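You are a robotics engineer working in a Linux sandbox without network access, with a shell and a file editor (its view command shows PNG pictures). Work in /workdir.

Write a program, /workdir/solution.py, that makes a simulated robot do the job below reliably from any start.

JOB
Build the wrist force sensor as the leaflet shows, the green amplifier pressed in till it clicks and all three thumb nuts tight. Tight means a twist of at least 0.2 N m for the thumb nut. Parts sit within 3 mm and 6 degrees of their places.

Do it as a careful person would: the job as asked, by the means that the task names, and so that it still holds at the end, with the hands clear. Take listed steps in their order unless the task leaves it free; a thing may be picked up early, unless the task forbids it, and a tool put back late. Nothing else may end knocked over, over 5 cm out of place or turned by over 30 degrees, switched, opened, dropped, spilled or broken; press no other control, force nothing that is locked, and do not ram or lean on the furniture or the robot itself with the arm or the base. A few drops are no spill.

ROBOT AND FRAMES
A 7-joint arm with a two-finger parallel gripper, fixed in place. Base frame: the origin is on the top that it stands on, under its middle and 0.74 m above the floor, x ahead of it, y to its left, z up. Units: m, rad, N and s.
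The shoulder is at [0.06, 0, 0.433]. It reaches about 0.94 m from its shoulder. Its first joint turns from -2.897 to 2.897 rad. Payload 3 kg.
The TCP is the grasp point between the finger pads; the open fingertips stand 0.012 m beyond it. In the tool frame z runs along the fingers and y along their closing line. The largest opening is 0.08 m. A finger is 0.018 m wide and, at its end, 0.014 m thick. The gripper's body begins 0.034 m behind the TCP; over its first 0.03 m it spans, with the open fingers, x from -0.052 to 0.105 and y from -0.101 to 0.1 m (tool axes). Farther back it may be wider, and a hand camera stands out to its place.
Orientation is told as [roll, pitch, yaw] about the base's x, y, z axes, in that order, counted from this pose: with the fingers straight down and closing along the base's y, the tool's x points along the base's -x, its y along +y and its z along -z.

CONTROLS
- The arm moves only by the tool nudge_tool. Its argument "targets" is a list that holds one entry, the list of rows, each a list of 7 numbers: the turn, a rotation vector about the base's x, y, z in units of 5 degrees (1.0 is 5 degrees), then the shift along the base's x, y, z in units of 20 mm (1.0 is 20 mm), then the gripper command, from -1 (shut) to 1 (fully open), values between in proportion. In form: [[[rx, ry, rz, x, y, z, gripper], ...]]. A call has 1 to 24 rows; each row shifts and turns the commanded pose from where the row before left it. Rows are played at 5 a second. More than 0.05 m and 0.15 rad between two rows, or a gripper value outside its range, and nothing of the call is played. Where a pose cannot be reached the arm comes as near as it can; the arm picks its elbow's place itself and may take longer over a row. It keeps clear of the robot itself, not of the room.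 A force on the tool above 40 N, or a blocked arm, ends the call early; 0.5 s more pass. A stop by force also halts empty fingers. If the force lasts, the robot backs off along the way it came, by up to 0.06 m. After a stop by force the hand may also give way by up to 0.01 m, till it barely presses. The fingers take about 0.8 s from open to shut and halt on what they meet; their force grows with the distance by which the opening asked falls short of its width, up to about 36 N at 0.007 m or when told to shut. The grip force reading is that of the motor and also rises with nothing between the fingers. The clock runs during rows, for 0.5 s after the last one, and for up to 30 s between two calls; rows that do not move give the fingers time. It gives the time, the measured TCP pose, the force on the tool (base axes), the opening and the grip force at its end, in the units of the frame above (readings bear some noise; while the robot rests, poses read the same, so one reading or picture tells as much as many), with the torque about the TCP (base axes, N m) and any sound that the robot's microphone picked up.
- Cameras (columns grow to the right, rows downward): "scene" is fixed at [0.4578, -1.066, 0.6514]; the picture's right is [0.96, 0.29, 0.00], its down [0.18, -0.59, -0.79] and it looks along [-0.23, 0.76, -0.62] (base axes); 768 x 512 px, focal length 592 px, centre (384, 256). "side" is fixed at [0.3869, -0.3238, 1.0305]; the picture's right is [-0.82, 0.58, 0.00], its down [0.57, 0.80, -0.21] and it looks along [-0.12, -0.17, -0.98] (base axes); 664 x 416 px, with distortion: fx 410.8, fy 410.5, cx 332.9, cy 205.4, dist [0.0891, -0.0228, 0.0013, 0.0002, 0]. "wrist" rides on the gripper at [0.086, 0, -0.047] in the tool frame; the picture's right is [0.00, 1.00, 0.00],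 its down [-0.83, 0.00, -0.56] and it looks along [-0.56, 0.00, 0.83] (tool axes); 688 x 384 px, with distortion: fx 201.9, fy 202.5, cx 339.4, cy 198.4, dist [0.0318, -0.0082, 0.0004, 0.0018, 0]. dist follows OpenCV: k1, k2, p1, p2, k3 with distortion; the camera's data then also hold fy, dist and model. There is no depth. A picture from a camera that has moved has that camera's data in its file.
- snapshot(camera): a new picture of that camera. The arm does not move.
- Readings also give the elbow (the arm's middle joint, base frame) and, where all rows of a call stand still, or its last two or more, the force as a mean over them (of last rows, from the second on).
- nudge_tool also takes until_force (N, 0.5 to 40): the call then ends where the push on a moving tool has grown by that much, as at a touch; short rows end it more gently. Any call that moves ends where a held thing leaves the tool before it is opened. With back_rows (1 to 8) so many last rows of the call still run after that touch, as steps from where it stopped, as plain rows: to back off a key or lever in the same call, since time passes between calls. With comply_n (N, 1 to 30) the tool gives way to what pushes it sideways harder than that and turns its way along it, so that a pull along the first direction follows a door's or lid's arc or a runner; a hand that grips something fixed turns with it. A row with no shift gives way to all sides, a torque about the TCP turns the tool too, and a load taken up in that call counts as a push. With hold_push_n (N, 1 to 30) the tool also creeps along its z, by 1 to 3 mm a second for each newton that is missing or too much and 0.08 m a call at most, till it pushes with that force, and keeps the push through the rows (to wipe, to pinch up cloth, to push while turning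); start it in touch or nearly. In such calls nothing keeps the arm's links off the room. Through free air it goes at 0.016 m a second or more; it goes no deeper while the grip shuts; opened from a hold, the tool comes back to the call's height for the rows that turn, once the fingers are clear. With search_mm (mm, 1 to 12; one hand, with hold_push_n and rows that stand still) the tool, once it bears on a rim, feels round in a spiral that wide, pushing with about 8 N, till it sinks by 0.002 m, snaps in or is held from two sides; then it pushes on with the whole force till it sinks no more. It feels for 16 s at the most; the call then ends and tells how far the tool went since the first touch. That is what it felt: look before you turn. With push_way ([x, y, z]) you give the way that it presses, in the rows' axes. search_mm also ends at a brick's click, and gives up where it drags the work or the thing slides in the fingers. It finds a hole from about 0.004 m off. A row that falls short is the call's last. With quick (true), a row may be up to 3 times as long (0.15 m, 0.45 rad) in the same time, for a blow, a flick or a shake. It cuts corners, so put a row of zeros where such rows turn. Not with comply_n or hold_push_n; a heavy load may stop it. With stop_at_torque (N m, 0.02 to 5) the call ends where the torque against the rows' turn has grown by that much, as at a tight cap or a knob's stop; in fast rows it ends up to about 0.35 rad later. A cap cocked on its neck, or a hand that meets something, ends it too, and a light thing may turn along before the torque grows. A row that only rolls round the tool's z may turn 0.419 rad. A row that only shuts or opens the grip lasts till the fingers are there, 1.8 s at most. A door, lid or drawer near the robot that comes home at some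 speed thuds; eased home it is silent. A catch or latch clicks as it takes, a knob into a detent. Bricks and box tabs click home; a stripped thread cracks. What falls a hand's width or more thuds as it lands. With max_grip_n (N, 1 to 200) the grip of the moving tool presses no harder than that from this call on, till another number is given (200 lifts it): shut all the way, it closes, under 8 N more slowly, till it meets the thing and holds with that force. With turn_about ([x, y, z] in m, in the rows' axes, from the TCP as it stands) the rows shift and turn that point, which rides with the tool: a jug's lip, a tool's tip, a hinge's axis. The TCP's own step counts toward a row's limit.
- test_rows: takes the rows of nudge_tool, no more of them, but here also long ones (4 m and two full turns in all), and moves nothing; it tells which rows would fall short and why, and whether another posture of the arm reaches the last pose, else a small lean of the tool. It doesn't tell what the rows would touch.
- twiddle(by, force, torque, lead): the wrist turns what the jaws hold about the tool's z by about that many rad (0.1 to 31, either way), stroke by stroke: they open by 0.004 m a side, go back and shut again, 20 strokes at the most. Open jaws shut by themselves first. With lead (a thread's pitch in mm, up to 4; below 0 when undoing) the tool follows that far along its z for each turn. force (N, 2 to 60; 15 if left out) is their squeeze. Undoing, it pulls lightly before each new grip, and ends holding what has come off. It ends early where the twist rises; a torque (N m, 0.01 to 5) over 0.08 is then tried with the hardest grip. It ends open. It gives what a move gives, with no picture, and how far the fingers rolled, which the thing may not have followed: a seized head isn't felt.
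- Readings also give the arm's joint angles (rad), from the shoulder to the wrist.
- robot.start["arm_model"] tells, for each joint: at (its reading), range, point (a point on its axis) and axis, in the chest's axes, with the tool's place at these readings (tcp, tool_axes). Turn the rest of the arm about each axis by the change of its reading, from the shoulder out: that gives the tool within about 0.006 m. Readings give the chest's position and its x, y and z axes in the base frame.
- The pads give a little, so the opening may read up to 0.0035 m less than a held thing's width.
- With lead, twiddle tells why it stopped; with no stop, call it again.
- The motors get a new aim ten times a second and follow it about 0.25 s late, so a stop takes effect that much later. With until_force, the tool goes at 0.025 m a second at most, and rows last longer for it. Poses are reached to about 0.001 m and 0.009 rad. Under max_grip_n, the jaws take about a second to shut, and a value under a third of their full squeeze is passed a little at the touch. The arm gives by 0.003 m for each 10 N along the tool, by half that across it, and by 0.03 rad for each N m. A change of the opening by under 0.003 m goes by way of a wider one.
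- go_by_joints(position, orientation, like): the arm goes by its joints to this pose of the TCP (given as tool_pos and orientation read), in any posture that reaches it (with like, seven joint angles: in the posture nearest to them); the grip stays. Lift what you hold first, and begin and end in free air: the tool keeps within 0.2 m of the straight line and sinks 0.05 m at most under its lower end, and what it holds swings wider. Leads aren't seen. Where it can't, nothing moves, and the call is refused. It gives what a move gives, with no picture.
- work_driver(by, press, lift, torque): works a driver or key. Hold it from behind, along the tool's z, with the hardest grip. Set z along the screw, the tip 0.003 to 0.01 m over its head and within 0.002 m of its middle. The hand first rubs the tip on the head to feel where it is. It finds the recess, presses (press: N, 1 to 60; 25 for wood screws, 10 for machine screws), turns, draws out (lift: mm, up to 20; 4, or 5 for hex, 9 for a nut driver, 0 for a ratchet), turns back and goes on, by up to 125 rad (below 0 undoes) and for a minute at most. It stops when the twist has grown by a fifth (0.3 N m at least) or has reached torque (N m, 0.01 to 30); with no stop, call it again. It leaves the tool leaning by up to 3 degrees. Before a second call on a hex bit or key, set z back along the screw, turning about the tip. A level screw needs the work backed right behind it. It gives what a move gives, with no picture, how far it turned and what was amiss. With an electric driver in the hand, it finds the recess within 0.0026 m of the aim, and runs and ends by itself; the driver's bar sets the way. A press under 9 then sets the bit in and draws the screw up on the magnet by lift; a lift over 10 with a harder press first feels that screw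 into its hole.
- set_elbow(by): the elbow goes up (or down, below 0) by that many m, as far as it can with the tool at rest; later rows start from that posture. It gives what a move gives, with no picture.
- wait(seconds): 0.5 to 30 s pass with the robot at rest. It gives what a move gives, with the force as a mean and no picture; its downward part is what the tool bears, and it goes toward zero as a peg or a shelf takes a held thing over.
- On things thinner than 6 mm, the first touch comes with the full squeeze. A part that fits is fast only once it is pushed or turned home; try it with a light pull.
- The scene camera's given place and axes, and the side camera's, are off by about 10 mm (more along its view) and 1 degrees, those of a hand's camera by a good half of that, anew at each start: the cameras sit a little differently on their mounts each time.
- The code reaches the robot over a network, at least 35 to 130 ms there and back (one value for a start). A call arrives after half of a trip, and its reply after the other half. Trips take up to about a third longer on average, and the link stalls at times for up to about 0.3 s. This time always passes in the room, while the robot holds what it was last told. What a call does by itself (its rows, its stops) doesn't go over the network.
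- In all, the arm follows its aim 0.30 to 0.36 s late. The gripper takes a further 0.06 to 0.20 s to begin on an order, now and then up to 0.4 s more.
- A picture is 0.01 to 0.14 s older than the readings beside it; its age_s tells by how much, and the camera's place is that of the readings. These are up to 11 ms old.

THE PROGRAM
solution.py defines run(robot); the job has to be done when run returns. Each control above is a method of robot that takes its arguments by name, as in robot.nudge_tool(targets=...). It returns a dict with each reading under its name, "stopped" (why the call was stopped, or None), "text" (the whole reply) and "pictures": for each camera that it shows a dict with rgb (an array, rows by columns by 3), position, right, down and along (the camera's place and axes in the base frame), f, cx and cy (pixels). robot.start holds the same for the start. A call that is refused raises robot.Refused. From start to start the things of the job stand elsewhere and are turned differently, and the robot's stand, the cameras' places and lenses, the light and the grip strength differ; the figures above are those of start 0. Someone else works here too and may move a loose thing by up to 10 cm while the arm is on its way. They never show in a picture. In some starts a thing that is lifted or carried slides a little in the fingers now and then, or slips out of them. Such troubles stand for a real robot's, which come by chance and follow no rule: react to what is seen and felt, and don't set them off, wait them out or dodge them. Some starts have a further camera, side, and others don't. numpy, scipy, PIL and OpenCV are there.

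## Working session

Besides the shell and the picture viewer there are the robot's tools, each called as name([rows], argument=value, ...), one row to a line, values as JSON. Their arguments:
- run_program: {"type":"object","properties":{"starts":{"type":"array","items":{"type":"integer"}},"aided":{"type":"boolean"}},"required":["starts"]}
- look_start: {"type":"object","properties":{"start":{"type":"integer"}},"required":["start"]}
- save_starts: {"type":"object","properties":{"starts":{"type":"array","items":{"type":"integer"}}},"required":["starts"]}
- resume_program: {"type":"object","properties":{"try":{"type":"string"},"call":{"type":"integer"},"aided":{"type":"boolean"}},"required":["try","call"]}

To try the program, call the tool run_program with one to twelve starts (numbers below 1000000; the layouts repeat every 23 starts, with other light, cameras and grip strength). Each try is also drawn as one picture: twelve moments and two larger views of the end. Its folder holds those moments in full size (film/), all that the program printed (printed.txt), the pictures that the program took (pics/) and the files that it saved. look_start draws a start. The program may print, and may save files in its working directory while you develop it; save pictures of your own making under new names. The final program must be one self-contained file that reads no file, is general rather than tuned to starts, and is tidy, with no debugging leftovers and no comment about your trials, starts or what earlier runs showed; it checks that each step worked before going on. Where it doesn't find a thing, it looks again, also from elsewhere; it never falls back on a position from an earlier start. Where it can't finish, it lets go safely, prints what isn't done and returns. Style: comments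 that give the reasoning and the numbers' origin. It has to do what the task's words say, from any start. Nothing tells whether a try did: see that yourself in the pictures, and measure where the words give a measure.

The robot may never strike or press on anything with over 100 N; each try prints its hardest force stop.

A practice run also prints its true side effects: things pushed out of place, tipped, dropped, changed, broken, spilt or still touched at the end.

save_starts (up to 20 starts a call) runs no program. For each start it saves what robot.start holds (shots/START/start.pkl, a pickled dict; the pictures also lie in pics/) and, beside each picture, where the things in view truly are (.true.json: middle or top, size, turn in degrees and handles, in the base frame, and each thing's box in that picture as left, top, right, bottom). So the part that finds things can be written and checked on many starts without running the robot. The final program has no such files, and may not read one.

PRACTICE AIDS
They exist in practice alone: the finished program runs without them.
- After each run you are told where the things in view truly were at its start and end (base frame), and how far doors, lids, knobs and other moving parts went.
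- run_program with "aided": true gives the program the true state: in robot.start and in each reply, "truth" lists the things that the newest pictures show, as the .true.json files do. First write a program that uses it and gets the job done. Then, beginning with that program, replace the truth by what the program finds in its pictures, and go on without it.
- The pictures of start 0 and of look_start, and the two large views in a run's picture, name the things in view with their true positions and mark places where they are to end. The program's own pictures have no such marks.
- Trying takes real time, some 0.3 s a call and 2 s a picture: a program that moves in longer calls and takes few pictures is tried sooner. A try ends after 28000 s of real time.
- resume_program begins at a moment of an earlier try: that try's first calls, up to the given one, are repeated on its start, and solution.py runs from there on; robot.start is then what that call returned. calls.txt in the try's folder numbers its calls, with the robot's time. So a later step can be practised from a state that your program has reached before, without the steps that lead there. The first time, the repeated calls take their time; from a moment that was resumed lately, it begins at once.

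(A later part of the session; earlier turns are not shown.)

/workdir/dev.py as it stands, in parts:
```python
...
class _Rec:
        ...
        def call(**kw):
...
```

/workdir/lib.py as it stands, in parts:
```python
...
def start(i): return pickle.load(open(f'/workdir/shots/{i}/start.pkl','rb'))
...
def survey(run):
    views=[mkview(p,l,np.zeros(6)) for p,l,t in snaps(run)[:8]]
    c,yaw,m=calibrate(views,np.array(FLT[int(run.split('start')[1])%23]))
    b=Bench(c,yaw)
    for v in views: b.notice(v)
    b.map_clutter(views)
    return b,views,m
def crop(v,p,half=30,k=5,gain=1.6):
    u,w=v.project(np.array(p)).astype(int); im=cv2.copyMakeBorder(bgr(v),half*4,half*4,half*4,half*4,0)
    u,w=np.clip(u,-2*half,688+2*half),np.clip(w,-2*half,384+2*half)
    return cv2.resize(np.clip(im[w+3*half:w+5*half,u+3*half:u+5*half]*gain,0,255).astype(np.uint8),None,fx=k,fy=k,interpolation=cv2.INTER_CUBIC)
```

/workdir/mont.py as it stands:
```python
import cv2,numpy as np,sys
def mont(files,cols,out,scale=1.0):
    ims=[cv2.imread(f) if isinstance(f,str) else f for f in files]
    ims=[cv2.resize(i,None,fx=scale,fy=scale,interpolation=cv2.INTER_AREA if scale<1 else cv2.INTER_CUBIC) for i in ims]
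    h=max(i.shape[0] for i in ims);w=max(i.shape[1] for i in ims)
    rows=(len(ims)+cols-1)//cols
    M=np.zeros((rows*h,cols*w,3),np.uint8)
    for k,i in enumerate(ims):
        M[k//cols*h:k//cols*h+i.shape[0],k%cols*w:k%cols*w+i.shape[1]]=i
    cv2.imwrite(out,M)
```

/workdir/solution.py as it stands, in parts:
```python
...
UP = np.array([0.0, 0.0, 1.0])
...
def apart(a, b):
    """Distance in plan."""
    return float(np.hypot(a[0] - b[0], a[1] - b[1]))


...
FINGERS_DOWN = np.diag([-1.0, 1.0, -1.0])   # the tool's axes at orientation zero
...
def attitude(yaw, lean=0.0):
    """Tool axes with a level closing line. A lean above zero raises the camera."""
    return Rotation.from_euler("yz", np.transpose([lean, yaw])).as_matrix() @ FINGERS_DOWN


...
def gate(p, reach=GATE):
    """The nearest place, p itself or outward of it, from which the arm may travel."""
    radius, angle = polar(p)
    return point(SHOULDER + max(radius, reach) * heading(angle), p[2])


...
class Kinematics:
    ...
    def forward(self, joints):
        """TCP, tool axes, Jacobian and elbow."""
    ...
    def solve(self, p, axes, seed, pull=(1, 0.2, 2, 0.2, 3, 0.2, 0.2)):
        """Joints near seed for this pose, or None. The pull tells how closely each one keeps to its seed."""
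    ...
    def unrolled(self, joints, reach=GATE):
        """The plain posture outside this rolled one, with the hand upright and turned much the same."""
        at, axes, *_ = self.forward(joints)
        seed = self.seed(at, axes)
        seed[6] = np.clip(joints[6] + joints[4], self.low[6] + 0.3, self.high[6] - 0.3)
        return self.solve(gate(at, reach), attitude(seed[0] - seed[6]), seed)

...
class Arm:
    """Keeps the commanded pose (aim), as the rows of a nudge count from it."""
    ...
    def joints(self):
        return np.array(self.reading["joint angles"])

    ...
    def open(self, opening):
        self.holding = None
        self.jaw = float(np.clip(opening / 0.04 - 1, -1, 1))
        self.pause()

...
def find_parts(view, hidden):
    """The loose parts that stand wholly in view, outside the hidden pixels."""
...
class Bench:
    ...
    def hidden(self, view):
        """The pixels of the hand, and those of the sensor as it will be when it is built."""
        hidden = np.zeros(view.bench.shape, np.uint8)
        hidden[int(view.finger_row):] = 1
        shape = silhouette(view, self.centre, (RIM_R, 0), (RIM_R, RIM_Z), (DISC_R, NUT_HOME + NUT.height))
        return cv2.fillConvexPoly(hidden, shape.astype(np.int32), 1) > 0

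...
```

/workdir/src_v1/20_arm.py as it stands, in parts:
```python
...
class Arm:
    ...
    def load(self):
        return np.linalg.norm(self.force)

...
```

```bash
cd /workdir && grep -v "wait\|snap" runs/018_start21/out.txt | sed -n 18,75p | cut -c1-220
```

```text
RES flange [ 354.66 -285.35] 270.26360399720835 [ 5.1  3.5  2.9 -1.   3.1 -6.5]
RES parts 16 [('fier', [754.0, -282.0]), (' cap', [404.0, -449.0]), ('bush', [415.0, -106.0]), ('ring', [190.0, -369.0]), ('late', [135.0, -194.0]), ('cell', [530.0, -299.0]), ('cell', [635.0, -382.0]), (' nut', [583.0, 
RES plan amplifier [ 753.9 -282.4    8. ] 0 [-90.   0.] 0.031 0.4 [-0.4  1.   0.   1.2 -0.   0.9  1.2]
 #33 nudge 49.9 (57) [381.7, -256.5, 105.0] [0.0, -0.2, 135.7] F [0.11, 0.12, -0.11] w 31.2 q [-0.7, 0.4, 0.0, 2.6, -0.0, 0.1, -3.0] 
 #34 nudge 51.1 (59) [382.0, -256.5, 135.1] [0.0, -0.2, 135.7] F [0.1, 0.1, 0.6] w 31.2 q [-0.7, 0.3, 0.0, 2.6, -0.0, 0.2, -3.0] 
 #35 go_by 54.9 (61) [561.4, -293.4, 135.0] [0.2, 0.1, 22.7] F [0.7, 0.2, 0.1] w 31.2 q [-0.5, 0.6, 0.0, 2.1, -0.0, 0.5, -0.9] 
 #36 go_by 58.7 (65) [753.8, -282.9, 134.7] [-0.1, 0.0, -90.1] F [0.1, 0.3, -0.1] w 31.2 q [-0.4, 1.0, -0.0, 1.2, 0.0, 0.9, 1.2] 
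 #37 nudge 59.9 (65) [753.7, -282.8, 95.4] [-0.1, 0.0, -90.0] F [0.2, 0.5, -0.1] w 31.2 q [-0.4, 1.1, -0.0, 1.2, 0.0, 0.8, 1.2] 
 #40 nudge 62.6 (69) [753.5, -282.8, 95.1] [-0.1, 0.0, -90.0] F [0.02, 0.04, -0.09] w 31.2 q [-0.4, 1.1, -0.0, 1.2, 0.0, 0.8, 1.2] 
 #41 nudge 63.8 (70) [754.7, -282.5, 95.2] [-0.1, 0.0, -81.8] F [-0.3, -0.9, 0.1] w 31.2 q [-0.4, 1.1, 0.0, 1.2, -0.0, 0.8, 1.1] 
 #42 nudge 67.6 (73) [755.2, -282.9, 19.8] [-0.1, 0.0, -81.7] F [0.6, 0.2, -0.7] w 31.2 q [-0.4, 1.3, 0.0, 1.0, -0.0, 0.8, 1.0] 
 #43 nudge 70.0 (75) [755.2, -283.0, 19.6] [-0.1, 0.0, -81.7] F [0.04, 0.01, -0.01] w 0.0 q [-0.4, 1.3, 0.0, 1.0, -0.0, 0.8, 1.0] 
RES grip amplifier 0.0 21.0 29.4
 #44 nudge 71.6 (76) [755.2, -283.0, 19.6] [-0.1, 0.0, -81.8] F [0.09, -0.02, -0.22] w 31.2 q [-0.4, 1.3, 0.0, 1.0, -0.0, 0.8, 1.0] 
 #45 nudge 73.0 (78) [755.2, -282.1, 93.9] [-0.1, 0.0, -81.7] F [-1.3, -0.1, -1.0] w 31.2 q [-0.4, 1.1, 0.0, 1.2, -0.0, 0.8, 1.0] 
 #46 nudge 74.2 (79) [755.3, -281.7, 134.3] [-0.1, 0.0, -81.7] F [-0.2, 0.7, 0.5] w 31.2 q [-0.4, 1.0, -0.0, 1.2, 0.0, 0.9, 1.0] 
 #47 nudge 75.2 (80) [755.6, -282.2, 143.1] [-0.1, 0.0, -81.7] F [0.1, -0.2, -0.3] w 31.2 q [-0.4, 1.0, -0.0, 1.2, 0.0, 0.9, 1.0] 
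 #48 go_by 76.9 (81) [792.1, -297.5, 134.6] [-0.1, 0.0, -112.1] F [0.2, 0.5, -0.3] w 31.2 q [-0.4, 1.3, -0.0, 0.8, 0.0, 1.1, 1.6] 
 #49 nudge 78.3 (82) [792.4, -297.2, 106.0] [-0.1, 0.0, -112.0] F [1.3, -0.6, -0.8] w 31.2 q [-0.4, 1.3, -0.0, 0.7, 0.1, 1.1, 1.6] 
 #52 nudge 80.7 (86) [792.5, -297.6, 134.8] [-0.1, 0.0, -112.0] F [-0.1, 0.5, 0.2] w 31.2 q [-0.4, 1.3, -0.0, 0.8, 0.1, 1.1, 1.6] 
 #53 nudge 81.7 (86) [792.3, -297.6, 143.3] [-0.1, 0.0, -112.0] F [0.2, 0.2, -1.1] w 31.2 q [-0.4, 1.2, -0.0, 0.8, 0.1, 1.1, 1.6] 
 #54 go_by 84.9 (88) [739.9, -320.3, 134.9] [0.1, -0.1, -22.0] F [-0.7, 0.3, 0.3] w 31.2 q [-0.4, 1.0, 0.0, 1.2, 0.0, 0.9, -0.1] 
 #55 nudge 86.1 (90) [740.1, -320.1, 104.7] [0.1, -0.1, -22.1] F [1.2, 0.1, 0.2] w 31.2 q [-0.4, 1.1, 0.0, 1.2, 0.0, 0.9, -0.1] 
 #58 nudge 88.6 (93) [740.2, -320.1, 135.4] [0.1, -0.1, -22.1] F [0.6, 0.1, -0.1] w 31.2 q [-0.4, 1.0, 0.0, 1.2, 0.0, 0.9, -0.1] 
 #59 go_by 91.6 (95) [718.2, -267.3, 134.7] [-0.1, -0.1, 67.9] F [0.0, -0.3, -0.5] w 31.2 q [-0.4, 0.9, 0.0, 1.5, -0.0, 0.8, -1.6] 
 #60 nudge 92.8 (96) [718.2, -267.4, 105.4] [-0.1, -0.1, 67.9] F [0.1, 0.3, 0.3] w 31.2 q [-0.4, 1.0, 0.0, 1.5, -0.0, 0.7, -1.6] 
 #63 nudge 95.2 (100) [717.7, -267.3, 134.8] [-0.1, -0.1, 67.9] F [-0.3, 0.6, -0.5] w 31.2 q [-0.4, 0.9, 0.0, 1.5, -0.0, 0.8, -1.6] 
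 #64 go_by 98.3 (102) [769.9, -245.1, 134.8] [0.2, -0.2, 158.0] F [0.7, 0.2, 0.7] w 31.2 q [-0.3, 1.0, 0.0, 1.2, -0.0, 0.9, -3.1] 
 #65 nudge 99.5 (103) [770.1, -245.8, 105.3] [0.1, -0.2, 157.9] F [0.1, 0.3, -0.5] w 31.2 q [-0.3, 1.1, 0.0, 1.2, -0.0, 0.9, -3.1] 
RES locate amplifier [('fier', [803.1, -366.3, 8.1], 0, 0.7)]
 #68 nudge 103.7 (109) [770.0, -245.4, 134.4] [0.2, -0.2, 157.9] F [0.6, 0.2, 0.0] w 31.2 q [-0.3, 1.0, 0.0, 1.2, -0.0, 0.9, -3.1] 
 #69 go_by 110.9 (115) [767.0, -348.6, 134.9] [-0.1, 0.0, -116.3] F [-0.7, 0.2, 0.4] w 31.2 q [-0.4, 1.2, -0.0, 0.8, 0.0, 1.1, 1.6] 
 #70 nudge 112.1 (116) [766.9, -348.4, 105.2] [-0.1, 0.0, -116.3] F [0.8, -0.3, 0.8] w 31.2 q [-0.4, 1.3, -0.0, 0.8, 0.0, 1.0, 1.6] 
 #73 nudge 114.6 (119) [767.2, -348.6, 134.3] [0.0, 0.0, -116.3] F [-0.8, 0.3, -0.3] w 31.2 q [-0.4, 1.2, -0.0, 0.8, 0.0, 1.1, 1.6] 
 #74 nudge 116.8 (121) [767.4, -348.1, 310.7] [0.0, 0.0, -116.3] F [-0.1, 0.2, 0.6] w 31.2 q [-0.4, 1.0, -0.0, 0.9, 0.0, 1.3, 1.6] 
 #75 go_by 119.8 (123) [785.1, -208.0, 309.8] [-0.1, 0.0, -22.0] F [-0.1, 0.5, 0.1] w 31.2 q [-0.3, 0.8, 0.0, 1.2, -0.0, 1.2, 0.1] 
 #78 go_by 124.2 (127) [681.0, -252.2, 310.1] [0.0, -0.2, 68.0] F [0.4, -0.3, 0.8] w 31.2 q [-0.4, 0.5, 0.0, 1.7, -0.0, 1.0, -1.6] 
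 #81 go_by 128.8 (132) [725.2, -356.7, 310.0] [0.0, -0.2, 157.9] F [-0.2, -0.2, -0.6] w 31.2 q [-0.5, 0.8, -0.0, 1.2, 0.0, 1.2, -3.2] 
RES locate amplifier [('fier', [803.1, -365.5, 8.0], 180, 0.86)]
 #84 go_by 138.9 (141) [767.2, -348.2, 310.0] [-0.1, -0.2, -116.3] F [-1.3, 0.2, 0.0] w 31.2 q [-0.4, 1.0, -0.1, 0.9, 0.1, 1.3, 1.6] 
 #85 go_by 140.3 (143) [767.1, -348.2, 135.3] [-0.1, -0.2, -116.2] F [0.5, 0.0, 0.0] w 31.2 q [-0.4, 1.2, -0.0, 0.9, 0.0, 1.1, 1.6] 
 #86 nudge 141.6 (144) [766.5, -348.1, 105.2] [-0.1, -0.2, -116.2] F [0.2, 0.4, 0.4] w 31.2 q [-0.4, 1.3, -0.0, 0.8, 0.0, 1.0, 1.6] 
 #89 nudge 144.0 (147) [767.9, -347.5, 135.1] [0.0, -0.2, -116.2] F [0.6, -0.1, -0.2] w 31.2 q [-0.4, 1.2, -0.0, 0.8, 0.0, 1.1, 1.6] 
 #90 nudge 146.2 (148) [766.6, -347.4, 309.6] [-0.1, -0.2, -116.2] F [-0.1, 0.7, 0.9] w 31.2 q [-0.4, 1.0, -0.1, 0.9, 0.0, 1.3, 1.6] 
 #91 go_by 148.8 (150) [581.6, -368.0, 310.4] [0.2, 0.3, -126.0] F [0.2, -0.4, 0.2] w 31.2 q [-0.5, 0.4, -0.1, 1.8, 0.0, 0.9, 1.6] 
 #92 go_by 150.7 (152) [412.3, -340.5, 309.6] [-0.1, 0.1, -133.9] F [-0.4, -0.2, -0.6] w 31.2 q [-0.7, 0.0, -0.1, 2.4, 0.0, 0.7, 1.6] 
 #95 go_by 154.8 (156) [410.5, -228.1, 309.9] [0.0, -0.3, -44.1] F [-0.3, 0.9, -0.1] w 31.2 q [-0.5, -0.2, -0.1, 2.6, -0.0, 0.7, 0.2] 
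 #98 go_by 159.4 (161) [311.4, -243.8, 309.9] [-0.2, -0.1, 46.1] F [0.3, -0.5, 0.1] w 31.2 q [-0.8, -0.4, -0.0, 2.8, -0.0, 0.7, -1.6] 
 #101 go_by 164.1 (165) [299.1, -342.9, 310.2] [-0.1, -0.1, 136.0] F [-0.5, 0.4, -1.1] w 31.2 q [-0.9, -0.2, -0.0, 2.6, -0.0, 0.7, -3.3] 
RES locate amplifier []
 #104 go_by 167.6 (170) [422.3, -208.2, 309.9] [0.3, -0.3, 161.1] F [0.1, 0.6, 0.2] w 31.2 q [-0.5, -0.2, -0.0, 2.6, -0.0, 0.7, -3.3] 
 #107 go_by 172.2 (174) [391.2, -113.8, 309.9] [-0.1, -0.2, 71.1] F [-0.1, 0.1, -0.4] w 31.2 q [-0.3, -0.4, -0.0, 2.8, -0.0, 0.7, -1.6] 
 #110 go_by 178.7 (179) [523.9, -159.3, 310.1] [-0.2, 0.0, -108.9] F [-0.6, 0.5, 0.4] w 31.2 q [-0.4, 0.0, 0.1, 2.4, -0.0, 0.7, 1.6] 
RES locate amplifier []
 #113 go_by 182.8 (184) [233.6, -458.4, 309.7] [-0.1, -0.2, -159.4] F [0.0, -0.7, 0.0] w 31.2 q [-0.8, 0.0, -0.4, 2.4, 0.0, 0.7, 1.6] 
 #116 go_by 186.8 (188) [280.4, -355.5, 310.6] [0.2, -0.1, -69.3] F [0.1, 0.5, 0.5] w 31.2 q [-1.0, -0.2, -0.0, 2.6, -0.0, 0.7, 0.2] 
 #119 go_by 191.4 (193) [184.4, -327.2, 310.2] [-0.1, -0.2, 20.7] F [-1.1, -0.3, 0.6] w 31.2 q [-1.2, -0.4, -0.0, 2.8, -0.0, 0.7, -1.6] 
 #122 go_by 196.1 (198) [130.7, -411.9, 309.6] [-0.2, -0.1, 110.5] F [0.0, -0.4, 0.2] w 31.2 q [-1.3, -0.2, -0.1, 2.6, -0.0, 0.7, -3.3] 
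```

```bash
cd /workdir && grep "static twist" runs/018_start2/out.txt; grep -B9 -A8 "#87 \|#107 \|#117 " runs/018_start2/out.txt | grep -B9 -A7 REFUSED | cut -c1-200 | head -40;  grep -n "RES plan load cap" runs/018_start22/out.txt | tail -1; grep -A22 "fitted load cap 1" runs/018_start22/out.txt | cut -c1-220; grep -A19 "fitted load cap 0" runs/018_start18/out.txt | cut -c1-260; grep "RES parts" runs/018_start21/out.txt
```

```text
RES static twist [(np.float64(-0.792), 0.24), (np.float64(-0.815), 0.19), (np.float64(-0.834), 0.26), (np.float64(-0.855), 0.24), (np.float64(-0.875), 0.26), (np.float64(-0.893), 0.24), (np.float64(-0.913), 0.29), (np.float64(-0.932), 0.31)]
 #99 nudge 163.2 (181) [273.7, 110.3, 95.2] [0.3, 0.0, 29.9] F [-0.1, -1.2, -0.2] w 17.8 q [0.8, 0.4, -0.0, 2.7, 2.3, 0.0, -2.0] 
 #100 wait 164.3 (182) [273.9, 110.2, 95.2] [0.2, 0.0, 29.8] F [-0.08, -0.21, 0.01] w 17.8 q [0.8, 0.4, -0.0, 2.7, 2.3, 0.0, -2.0] 
 #101 snap wrist
 #102 nudge 167.8 (188) [273.8, 110.2, 95.2] [0.2, 0.0, 29.8] F [0.01, -0.06, -0.24] w 17.8 q [0.8, 0.4, -0.0, 2.7, 2.3, 0.0, -2.0] 
 #103 nudge 168.7 (189) [273.9, 110.2, 95.2] [0.2, 0.0, 29.8] F [0.2, 0.8, 0.0] w 17.8 q [0.8, 0.4, -0.0, 2.7, 2.3, 0.0, -2.0] 
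 #104 nudge 172.0 (191) [273.5, 110.3, 29.8] [0.2, 0.0, 29.8] F [-0.2, 0.1, -0.3] w 17.8 q [1.0, 0.7, -0.2, 2.6, 2.4, 0.2, -2.1] 
 #105 nudge 173.9 (193) [273.5, 110.3, 30.5] [0.2, 0.0, 29.8] F [-0.22, 0.4, 2.48] w 6.7 q [1.0, 0.7, -0.2, 2.6, 2.4, 0.2, -2.1] 
RES grip load cell 6.7 8.0 27.6
 #106 nudge 176.7 (197) [273.6, 110.4, 75.5] [0.2, 0.0, 29.8] F [0.2, 0.3, -0.9] w 6.7 q [0.9, 0.5, -0.1, 2.7, 2.3, 0.1, -2.0] 
 #107 go_by_joints REFUSED it found no way there; nothing moved
 #108 nudge 178.1 (199) [274.9, 111.9, 134.9] [0.1, -0.1, 29.9] F [-0.1, 0.4, -0.3] w 6.7 q [0.2, 0.3, 0.5, 2.8, 2.1, -0.2, -1.8] 
 #109 go_by_joints REFUSED it found no way there; nothing moved
 #110 go_by_joints REFUSED it found no way there; nothing moved
RES way None
RES way (31, [135, 117, 99, 81, 67, 67, 67, 67, 67, 67, 67, 67, 67, 67, 67, 67, 67, 67, 67, 67, 67, 67, 67, 67, 67, 67, 67, 67, 67, 67, 67])
 #111 nudge 184.0 (207) [487.3, 271.7, 65.1] [0.2, -0.1, -163.6] F [0.8, 0.0, -0.7] w 6.7 q [0.8, 0.7, -0.2, 2.3, 0.5, 0.2, -3.2] 
 #112 nudge 185.9 (210) [429.2, 254.9, 65.6] [0.2, 0.0, -149.8] F [0.4, -0.1, -0.4] w 6.7 q [0.7, 0.6, -0.0, 2.5, 0.3, 0.1, -3.3] 
 #113 nudge 187.1 (212) [429.2, 255.0, 56.9] [0.2, -0.1, -149.7] F [0.4, 0.2, -1.1] w 6.7 q [0.7, 0.6, -0.0, 2.4, 0.3, 0.1, -3.3] 
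 #114 nudge 188.2 (213) [429.1, 255.0, 56.7] [0.2, -0.1, -149.8] F [-0.4, -0.4, -0.6] w 6.7 q [0.7, 0.6, -0.0, 2.4, 0.3, 0.1, -3.3] 
 #115 nudge 189.3 (214) [429.6, 254.0, 56.7] [0.2, -0.1, -149.8] F [0.2, 0.3, 0.2] w 6.7 q [0.7, 0.6, -0.0, 2.4, 0.3, 0.1, -3.3] 
209:RES plan load cap [ 137.3 -254.3    5.8] 0 [300.   0.] 0.028 1.4 [-1.5  0.4  0.4  2.6  2.5 -0.2 -2.6]
RES fitted load cap 1 282.7
RES plan load cap [ 137.3 -254.3    5.8] 0 [300.   0.] 0.028 1.4 [-1.5  0.4  0.4  2.6  2.5 -0.2 -2.6]
 #163 nudge 285.9 (292) [142.2, -392.3, 130.9] [0.1, -0.1, -177.8] F [0.06, 0.0, 0.03] w 27.4 q [-1.2, 0.3, -0.1, 2.7, 0.2, 0.1, 1.6] 
 #164 go_by 289.1 (293) [161.6, -334.9, 135.0] [-0.1, -0.2, -68.1] F [-0.5, -0.2, -0.3] w 27.4 q [-1.3, 0.2, 0.0, 2.8, -0.0, 0.1, -0.1] 
 #165 go_by 293.2 (295) [137.4, -254.3, 135.6] [0.0, -0.2, -60.0] F [0.2, -1.3, 0.4] w 27.4 q [-1.6, 0.4, 0.5, 2.7, 2.3, -0.2, -2.4] 
 #166 nudge 294.3 (297) [137.8, -253.9, 93.9] [0.1, -0.2, -60.0] F [-0.6, -0.9, 0.9] w 27.4 q [-1.2, 0.5, 0.1, 2.6, 2.4, -0.1, -2.4] 
 #167 wait 295.4 (297) [137.7, -253.8, 94.1] [0.1, -0.2, -60.0] F [-0.12, -0.4, 0.1] w 27.4 q [-1.2, 0.5, 0.1, 2.6, 2.4, -0.1, -2.4] 
 #168 snap wrist
 #169 nudge 298.3 (301) [137.7, -253.8, 94.1] [0.1, -0.2, -60.0] F [-0.09, 0.08, -0.09] w 27.4 q [-1.2, 0.5, 0.1, 2.6, 2.4, -0.1, -2.4] 
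 #170 nudge 299.2 (302) [137.6, -255.2, 94.0] [0.0, -0.2, -60.0] F [0.6, -0.3, -0.5] w 27.4 q [-1.2, 0.5, 0.1, 2.6, 2.4, -0.1, -2.4] 
 #171 nudge 303.2 (304) [137.3, -255.9, 14.5] [0.0, -0.2, -60.0] F [-0.1, -0.7, 0.5] w 27.4 q [-0.9, 0.7, -0.1, 2.5, 2.5, 0.1, -2.4] 
 #172 nudge 304.9 (305) [137.3, -255.8, 14.5] [0.0, -0.2, -60.0] F [0.07, 0.09, -0.02] w 17.4 q [-0.9, 0.7, -0.1, 2.5, 2.5, 0.1, -2.4] 
RES grip load cap 17.4 18.0 14.2
 #173 nudge 309.2 (308) [137.2, -254.7, 105.1] [0.0, -0.2, -60.0] F [-0.2, 0.0, -0.6] w 17.4 q [-1.3, 0.4, 0.2, 2.6, 2.3, -0.1, -2.3] 
 #174 go_by_joints REFUSED it found no way there; nothing moved
 #175 nudge 310.5 (310) [137.3, -255.2, 136.1] [0.0, -0.2, -60.1] F [-0.7, 0.3, -0.3] w 17.4 q [-1.6, 0.4, 0.5, 2.7, 2.3, -0.2, -2.4] 
 #176 go_by_joints REFUSED it found no way there; nothing moved
 #177 go_by_joints REFUSED it found no way there; nothing moved
RES way None
RES way None
RES high way
 #178 go_by_joints REFUSED it found no way there; nothing moved
 #179 go_by_joints REFUSED it found no way there; nothing moved
RES fitted load cap 0 259.4
RES plan load cap [128.2 235.2   5.8] 0 [60. 50.] 0.028 7.91 [1.1 0.5 0.  2.2 0.1 1.2 0.1]
 #145 nudge 262.0 (269) [306.0, 307.5, 133.3] [0.0, -0.1, 149.9] F [-0.23, 0.04, 0.11] w 28.0 q [1.0, 0.3, -0.1, 2.7, 0.2, 0.1, -1.9] 
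 #146 go_by 265.6 (270) [175.8, 330.5, 134.8] [-0.2, 49.8, 59.8] F [-0.5, -0.3, 0.3] w 28.0 q [1.1, 0.5, 0.0, 2.2, 0.1, 1.2, 0.1] 
 #147 nudge 267.0 (271) [163.9, 299.1, 76.4] [-0.1, 49.9, 59.9] F [0.6, 0.4, 0.3] w 28.0 q [1.1, 0.6, 0.0, 2.3, 0.1, 1.1, 0.1] 
 #148 wait 268.1 (271) [163.8, 299.2, 76.5] [-0.1, 49.8, 59.9] F [0.04, -0.29, 0.04] w 28.0 q [1.1, 0.6, 0.0, 2.3, 0.1, 1.1, 0.1] 
 #149 snap wrist
 #150 nudge 270.8 (275) [163.8, 299.2, 76.5] [-0.1, 49.8, 59.9] F [0.03, 0.04, -0.08] w 28.0 q [1.1, 0.6, 0.0, 2.3, 0.1, 1.1, 0.1] 
 #151 nudge 271.8 (275) [163.0, 300.2, 76.6] [-0.1, 49.8, 59.9] F [-0.2, -0.6, -0.1] w 28.0 q [1.1, 0.6, 0.0, 2.3, 0.1, 1.1, 0.1] 
 #152 nudge 276.2 (277) [128.5, 239.2, 18.3] [-0.1, 49.8, 59.9] F [0.1, 0.2, 0.5] w 28.0 q [1.1, 0.8, 0.1, 2.4, 0.1, 0.8, 0.1] 
 #153 nudge 278.3 (279) [128.5, 239.1, 18.3] [-0.1, 49.8, 59.9] F [0.16, -0.19, 0.18] w 17.3 q [1.1, 0.8, 0.1, 2.4, 0.1, 0.8, 0.1] 
RES grip load cap 17.3 18.0 12.9
 #154 nudge 281.3 (281) [129.4, 239.9, 67.4] [-0.1, 49.8, 59.9] F [-1.1, -0.1, -0.5] w 17.3 q [1.1, 0.6, 0.1, 2.5, 0.1, 0.9, 0.1]  out of reach, approached as far as the arm can: row 11 (row 11: the arm would meet the robot's body; short by 0.006 m and 0.0 rad
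RES way (9, [122, 122, 122, 104, 86, 68, 54, 54, 54])
 #155 nudge 282.7 (283) [129.4, 240.0, 67.3] [-0.1, 49.8, 59.9] F [0.1, 1.1, -0.7] w 17.3 q [1.1, 0.6, 0.1, 2.5, 0.1, 0.9, 0.1]  out of reach, approached as far as the arm can: row 1 (row 1: the arm would meet the robot's body; short by 0.013 m and 0.0 rad)
RES high way
 #156 nudge 283.8 (284) [129.4, 240.0, 67.4] [-0.1, 49.8, 59.9] F [0.3, -0.6, -0.1] w 17.3 q [1.1, 0.6, 0.1, 2.5, 0.1, 0.9, 0.1]  out of reach, approached as far as the arm can: row 1 (row 1: the arm would meet the robot's body; short by 0.022 m and 0.0 rad)
RES high way
 #157 nudge 284.8 (284) [129.4, 240.0, 67.3] [-0.1, 49.8, 59.9] F [-0.4, -0.6, 0.4] w 17.3 q [1.1, 0.6, 0.1, 2.5, 0.1, 0.9, 0.1]  out of reach, approached as far as the arm can: row 1 (row 1: the arm would meet the robot's body; short by 0.024 m and 0.0 rad)
RES high way
RES parts 16 [('fier', [754.0, -282.0]), (' cap', [404.0, -449.0]), ('bush', [415.0, -106.0]), ('ring', [190.0, -369.0]), ('late', [135.0, -194.0]), ('cell', [530.0, -299.0]), ('cell', [635.0, -382.0]), (' nut', [583.0, -413.0]), ('cell', [460.0, -432.0]), ('bush', [487.0, -306.0]), (' nut', [273.0, -165.0]), (' nut', [498.0, -368.0]), (' cap', [418.0, -383.0]), ('cell', [269.0, -429.0]), (' cap', [487.0, -166.0]), ('bush', [359.0, -391.0])]
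```

View /workdir/runs/018_start21/film.png

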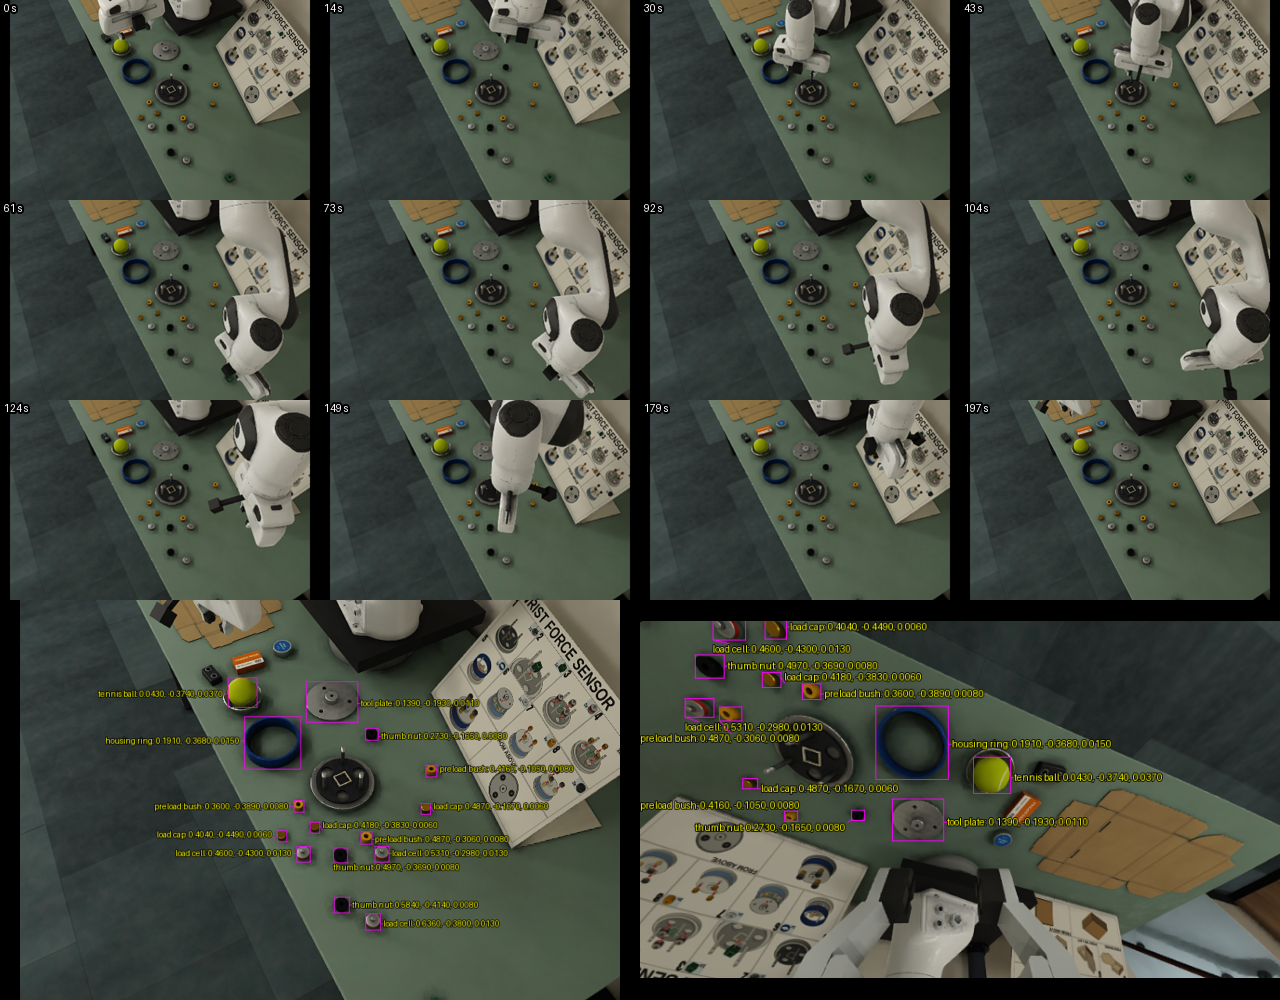

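```bash
cd /workdir && cat src/*.py dev.py > solution.py && cat >> solution.py <<'E'
def run(robot):
    robot=_Rec(robot); S=_pk.load(open('/workdir/shots/22/start.pkl','rb')) if False else None
    print(robot.start.keys())
    robot.start=dict(robot.start); 
    if 'arm_model' not in robot.start: robot.start['arm_model']=MODEL; robot.start['chest position']=CHEST
    a=Arm(robot); K=a.kinematics; a.jaw=-1.0; q0=a.joints; p0,ax0=a.at,a.axes
    def go(q,like=True):
        p,ax,*_=K.forward(q); o=Rotation.from_matrix(ax@FINGERS_DOWN).as_euler('xyz')
        try:
            a.call('go_by_joints',position=p.tolist(),orientation=o.tolist(),**({'like':q.tolist()} if like else {})); return True
        except robot.Refused as e: return False
    res=[]
    for reach in (0.35,0.42):
        for dq7 in (0,-0.6,0.6):
            for dz in (0,0.04):
                seed=K.seed(p0,ax0); seed[6]=q0[6]+q0[4]+dq7
                q=K.solve(gate(p0,reach)+dz*UP,attitude(seed[0]-seed[6]),seed)
                ok=go(q); res.append((reach,dq7,dz,ok)); 
                if ok: res.append(('back',go(q0),a.joints.round(1).tolist()))
    for share in (0.25,0.5,0.75):
        q=q0+share*(K.unrolled(q0)-q0); ok=go(q); res.append((share,ok,a.joints.round(1).tolist()))
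    ok=go(K.unrolled(q0)); res.append((1,ok,a.joints.round(1).tolist()))
    for r in res: print(r)
E
python - <<'P'
import pickle
S=pickle.load(open('/workdir/shots/22/start.pkl','rb'))
open('/workdir/solution.py','a').write(f"MODEL={S['arm_model']!r}\nCHEST={S['chest position']!r}\n")
P
grep -n "^17[3-7]\b" runs/018_start22/calls.txt | cut -c1-400; sed -n 170,178p runs/018_start22/calls.txt | cut -c1-300
python - <<'P'
from lib import *
b,views,m=survey('018_start21')
cv2.imwrite('v/a.png',np.vstack([np.hstack([crop(v,(0.269,-0.429,0.012),30,3) for v in views[i:i+4]]) for i in (0,4)]))
for v in views: print([(p.kind.name[-4:],round(p.detail)) for p in find_parts(v,b.hidden(v)) if apart(p.xy,(0.269,-0.429))<0.02])
P
```

```text
173:173 309.2 s nudge_tool
174:174 310.5 s nudge_tool
175:175 315.1 s nudge_tool
176:176 317.9 s nudge_tool
177:177 319.2 s nudge_tool
170 299.2 s nudge_tool
171 303.2 s nudge_tool
172 304.9 s nudge_tool
173 309.2 s nudge_tool
174 310.5 s nudge_tool
175 315.1 s nudge_tool
176 317.9 s nudge_tool
177 319.2 s nudge_tool
178 321.7 s nudge_tool
[]
[]
[]
[]
[]
[]
[]
[('cell', 1535)]
```

View /workdir/v/a.png

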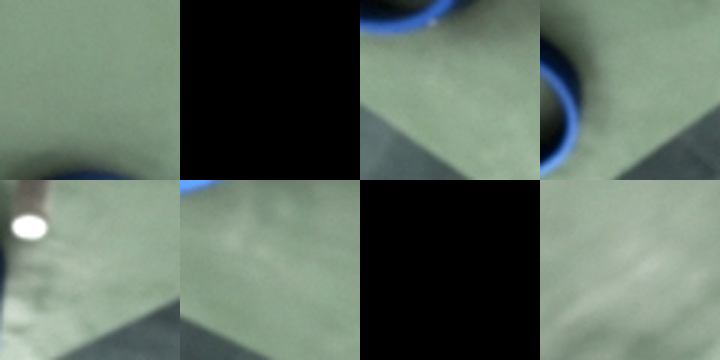

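resume_program(try="018_start22", call=174)

```text
start 22: the program ran to its end; ended at 317 s after 16 calls; force stops 0; side effects: fs cap0 is still touched; picture: runs/019_start22/film.png
truly, at the start (base frame, m): load cell middle [0.025, -0.411, 0.013], turned -151.0 degrees; load cap middle [0.138, -0.255, 0.006], turned -23.0 degrees; preload bush middle [0.317, -0.345, 0.008], turned 178.0 degrees; load cell middle [0.323, -0.261, 0.013], turned -114.0 degrees; load cap middle [0.085, -0.29, 0.006], turned -16.0 degrees; preload bush middle [0.34, -0.185, 0.008], turned 150.0 degrees; load cell middle [0.244, -0.139, 0.013], turned 155.0 degrees; load cap middle [0.212, -0.268, 0.006], turned 142.0 degrees; preload bush middle [0.28, -0.052, 0.008], turned 143.0 degrees; housing ring middle [0.332, -0.561, 0.015], turned 82.0 degrees; tool plate middle [0.133, -0.563, 0.011], turned -132.0 degrees; amplifier module middle [0.287, -0.443, 0.008], turned -7.0 degrees; thumb nut middle [0.014, -0.494, 0.008], turned -121.0 degrees; thumb nut middle [0.221, -0.203, 0.008], turned -82.0 degrees; thumb nut middle [0.029, -0.341, 0.008], turned 76.0 degrees; force sensor leaflet middle [-0.146, -0.472, 0.133], turned 82.0 degrees
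truly, at the end (base frame, m): load cell middle [0.205, -0.362, 0.029], turned -121.0 degrees; load cap middle [0.162, -0.334, 0.128], turned -33.0 degrees; preload bush middle [0.317, -0.345, 0.008], turned 178.0 degrees; load cell middle [0.149, -0.393, 0.029], turned -126.0 degrees; load cap middle [0.149, -0.393, 0.041], turned -17.0 degrees; preload bush middle [0.34, -0.185, 0.008], turned 150.0 degrees; load cell middle [0.204, -0.427, 0.029], turned -102.0 degrees; load cap middle [0.205, -0.363, 0.041], turned 171.0 degrees; preload bush middle [0.28, -0.052, 0.008], turned 143.0 degrees; housing ring middle [0.332, -0.561, 0.015], turned 82.0 degrees; tool plate middle [0.133, -0.563, 0.011], turned -132.0 degrees; amplifier module middle [0.186, -0.394, 0.03], turned -1.0 degrees; thumb nut middle [0.014, -0.494, 0.008], turned -121.0 degrees; thumb nut middle [0.221, -0.203, 0.008], turned -82.0 degrees; thumb nut middle [0.029, -0.341, 0.008], turned 76.0 degrees; sensor flange middle [0.186, -0.394, 0.039], turned 89.0 degrees
dict_keys(['stopped', 'text', 'time', 'tool_pos', 'orientation', 'ft_force', 'torque', 'gripper_width', 'finger_force', 'joint angles', 'elbow', "joints allow a turn about the tool's z of", 'chest position', 'chest axes', 'pictures', 'arm_model'])
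(0.35, 0, 0, False)
(0.35, 0, 0.04, False)
(0.35, -0.6, 0, False)
(0.35, -0.6, 0.04, False)
(0.35, 0.6, 0, False)
(0.35, 0.6, 0.04, False)
(0.42, 0, 0, False)
(0.42, 0, 0.04, False)
(0.42, -0.6, 0, False)
(0.42, -0.6, 0.04, False)
(0.42, 0.6, 0, False)
(0.42, 0.6, 0.04, False)
(0.25, True, [-1.5, 0.3, 0.4, 2.7, 1.6, -0.2, -1.6])
(0.5, True, [-1.4, 0.3, 0.3, 2.8, 1.1, -0.1, -1.1])
(0.75, True, [-1.4, 0.3, 0.2, 2.8, 0.5, -0.0, -0.6])
(1, True, [-1.3, 0.2, -0.0, 2.8, 0.0, 0.1, -0.1])
```

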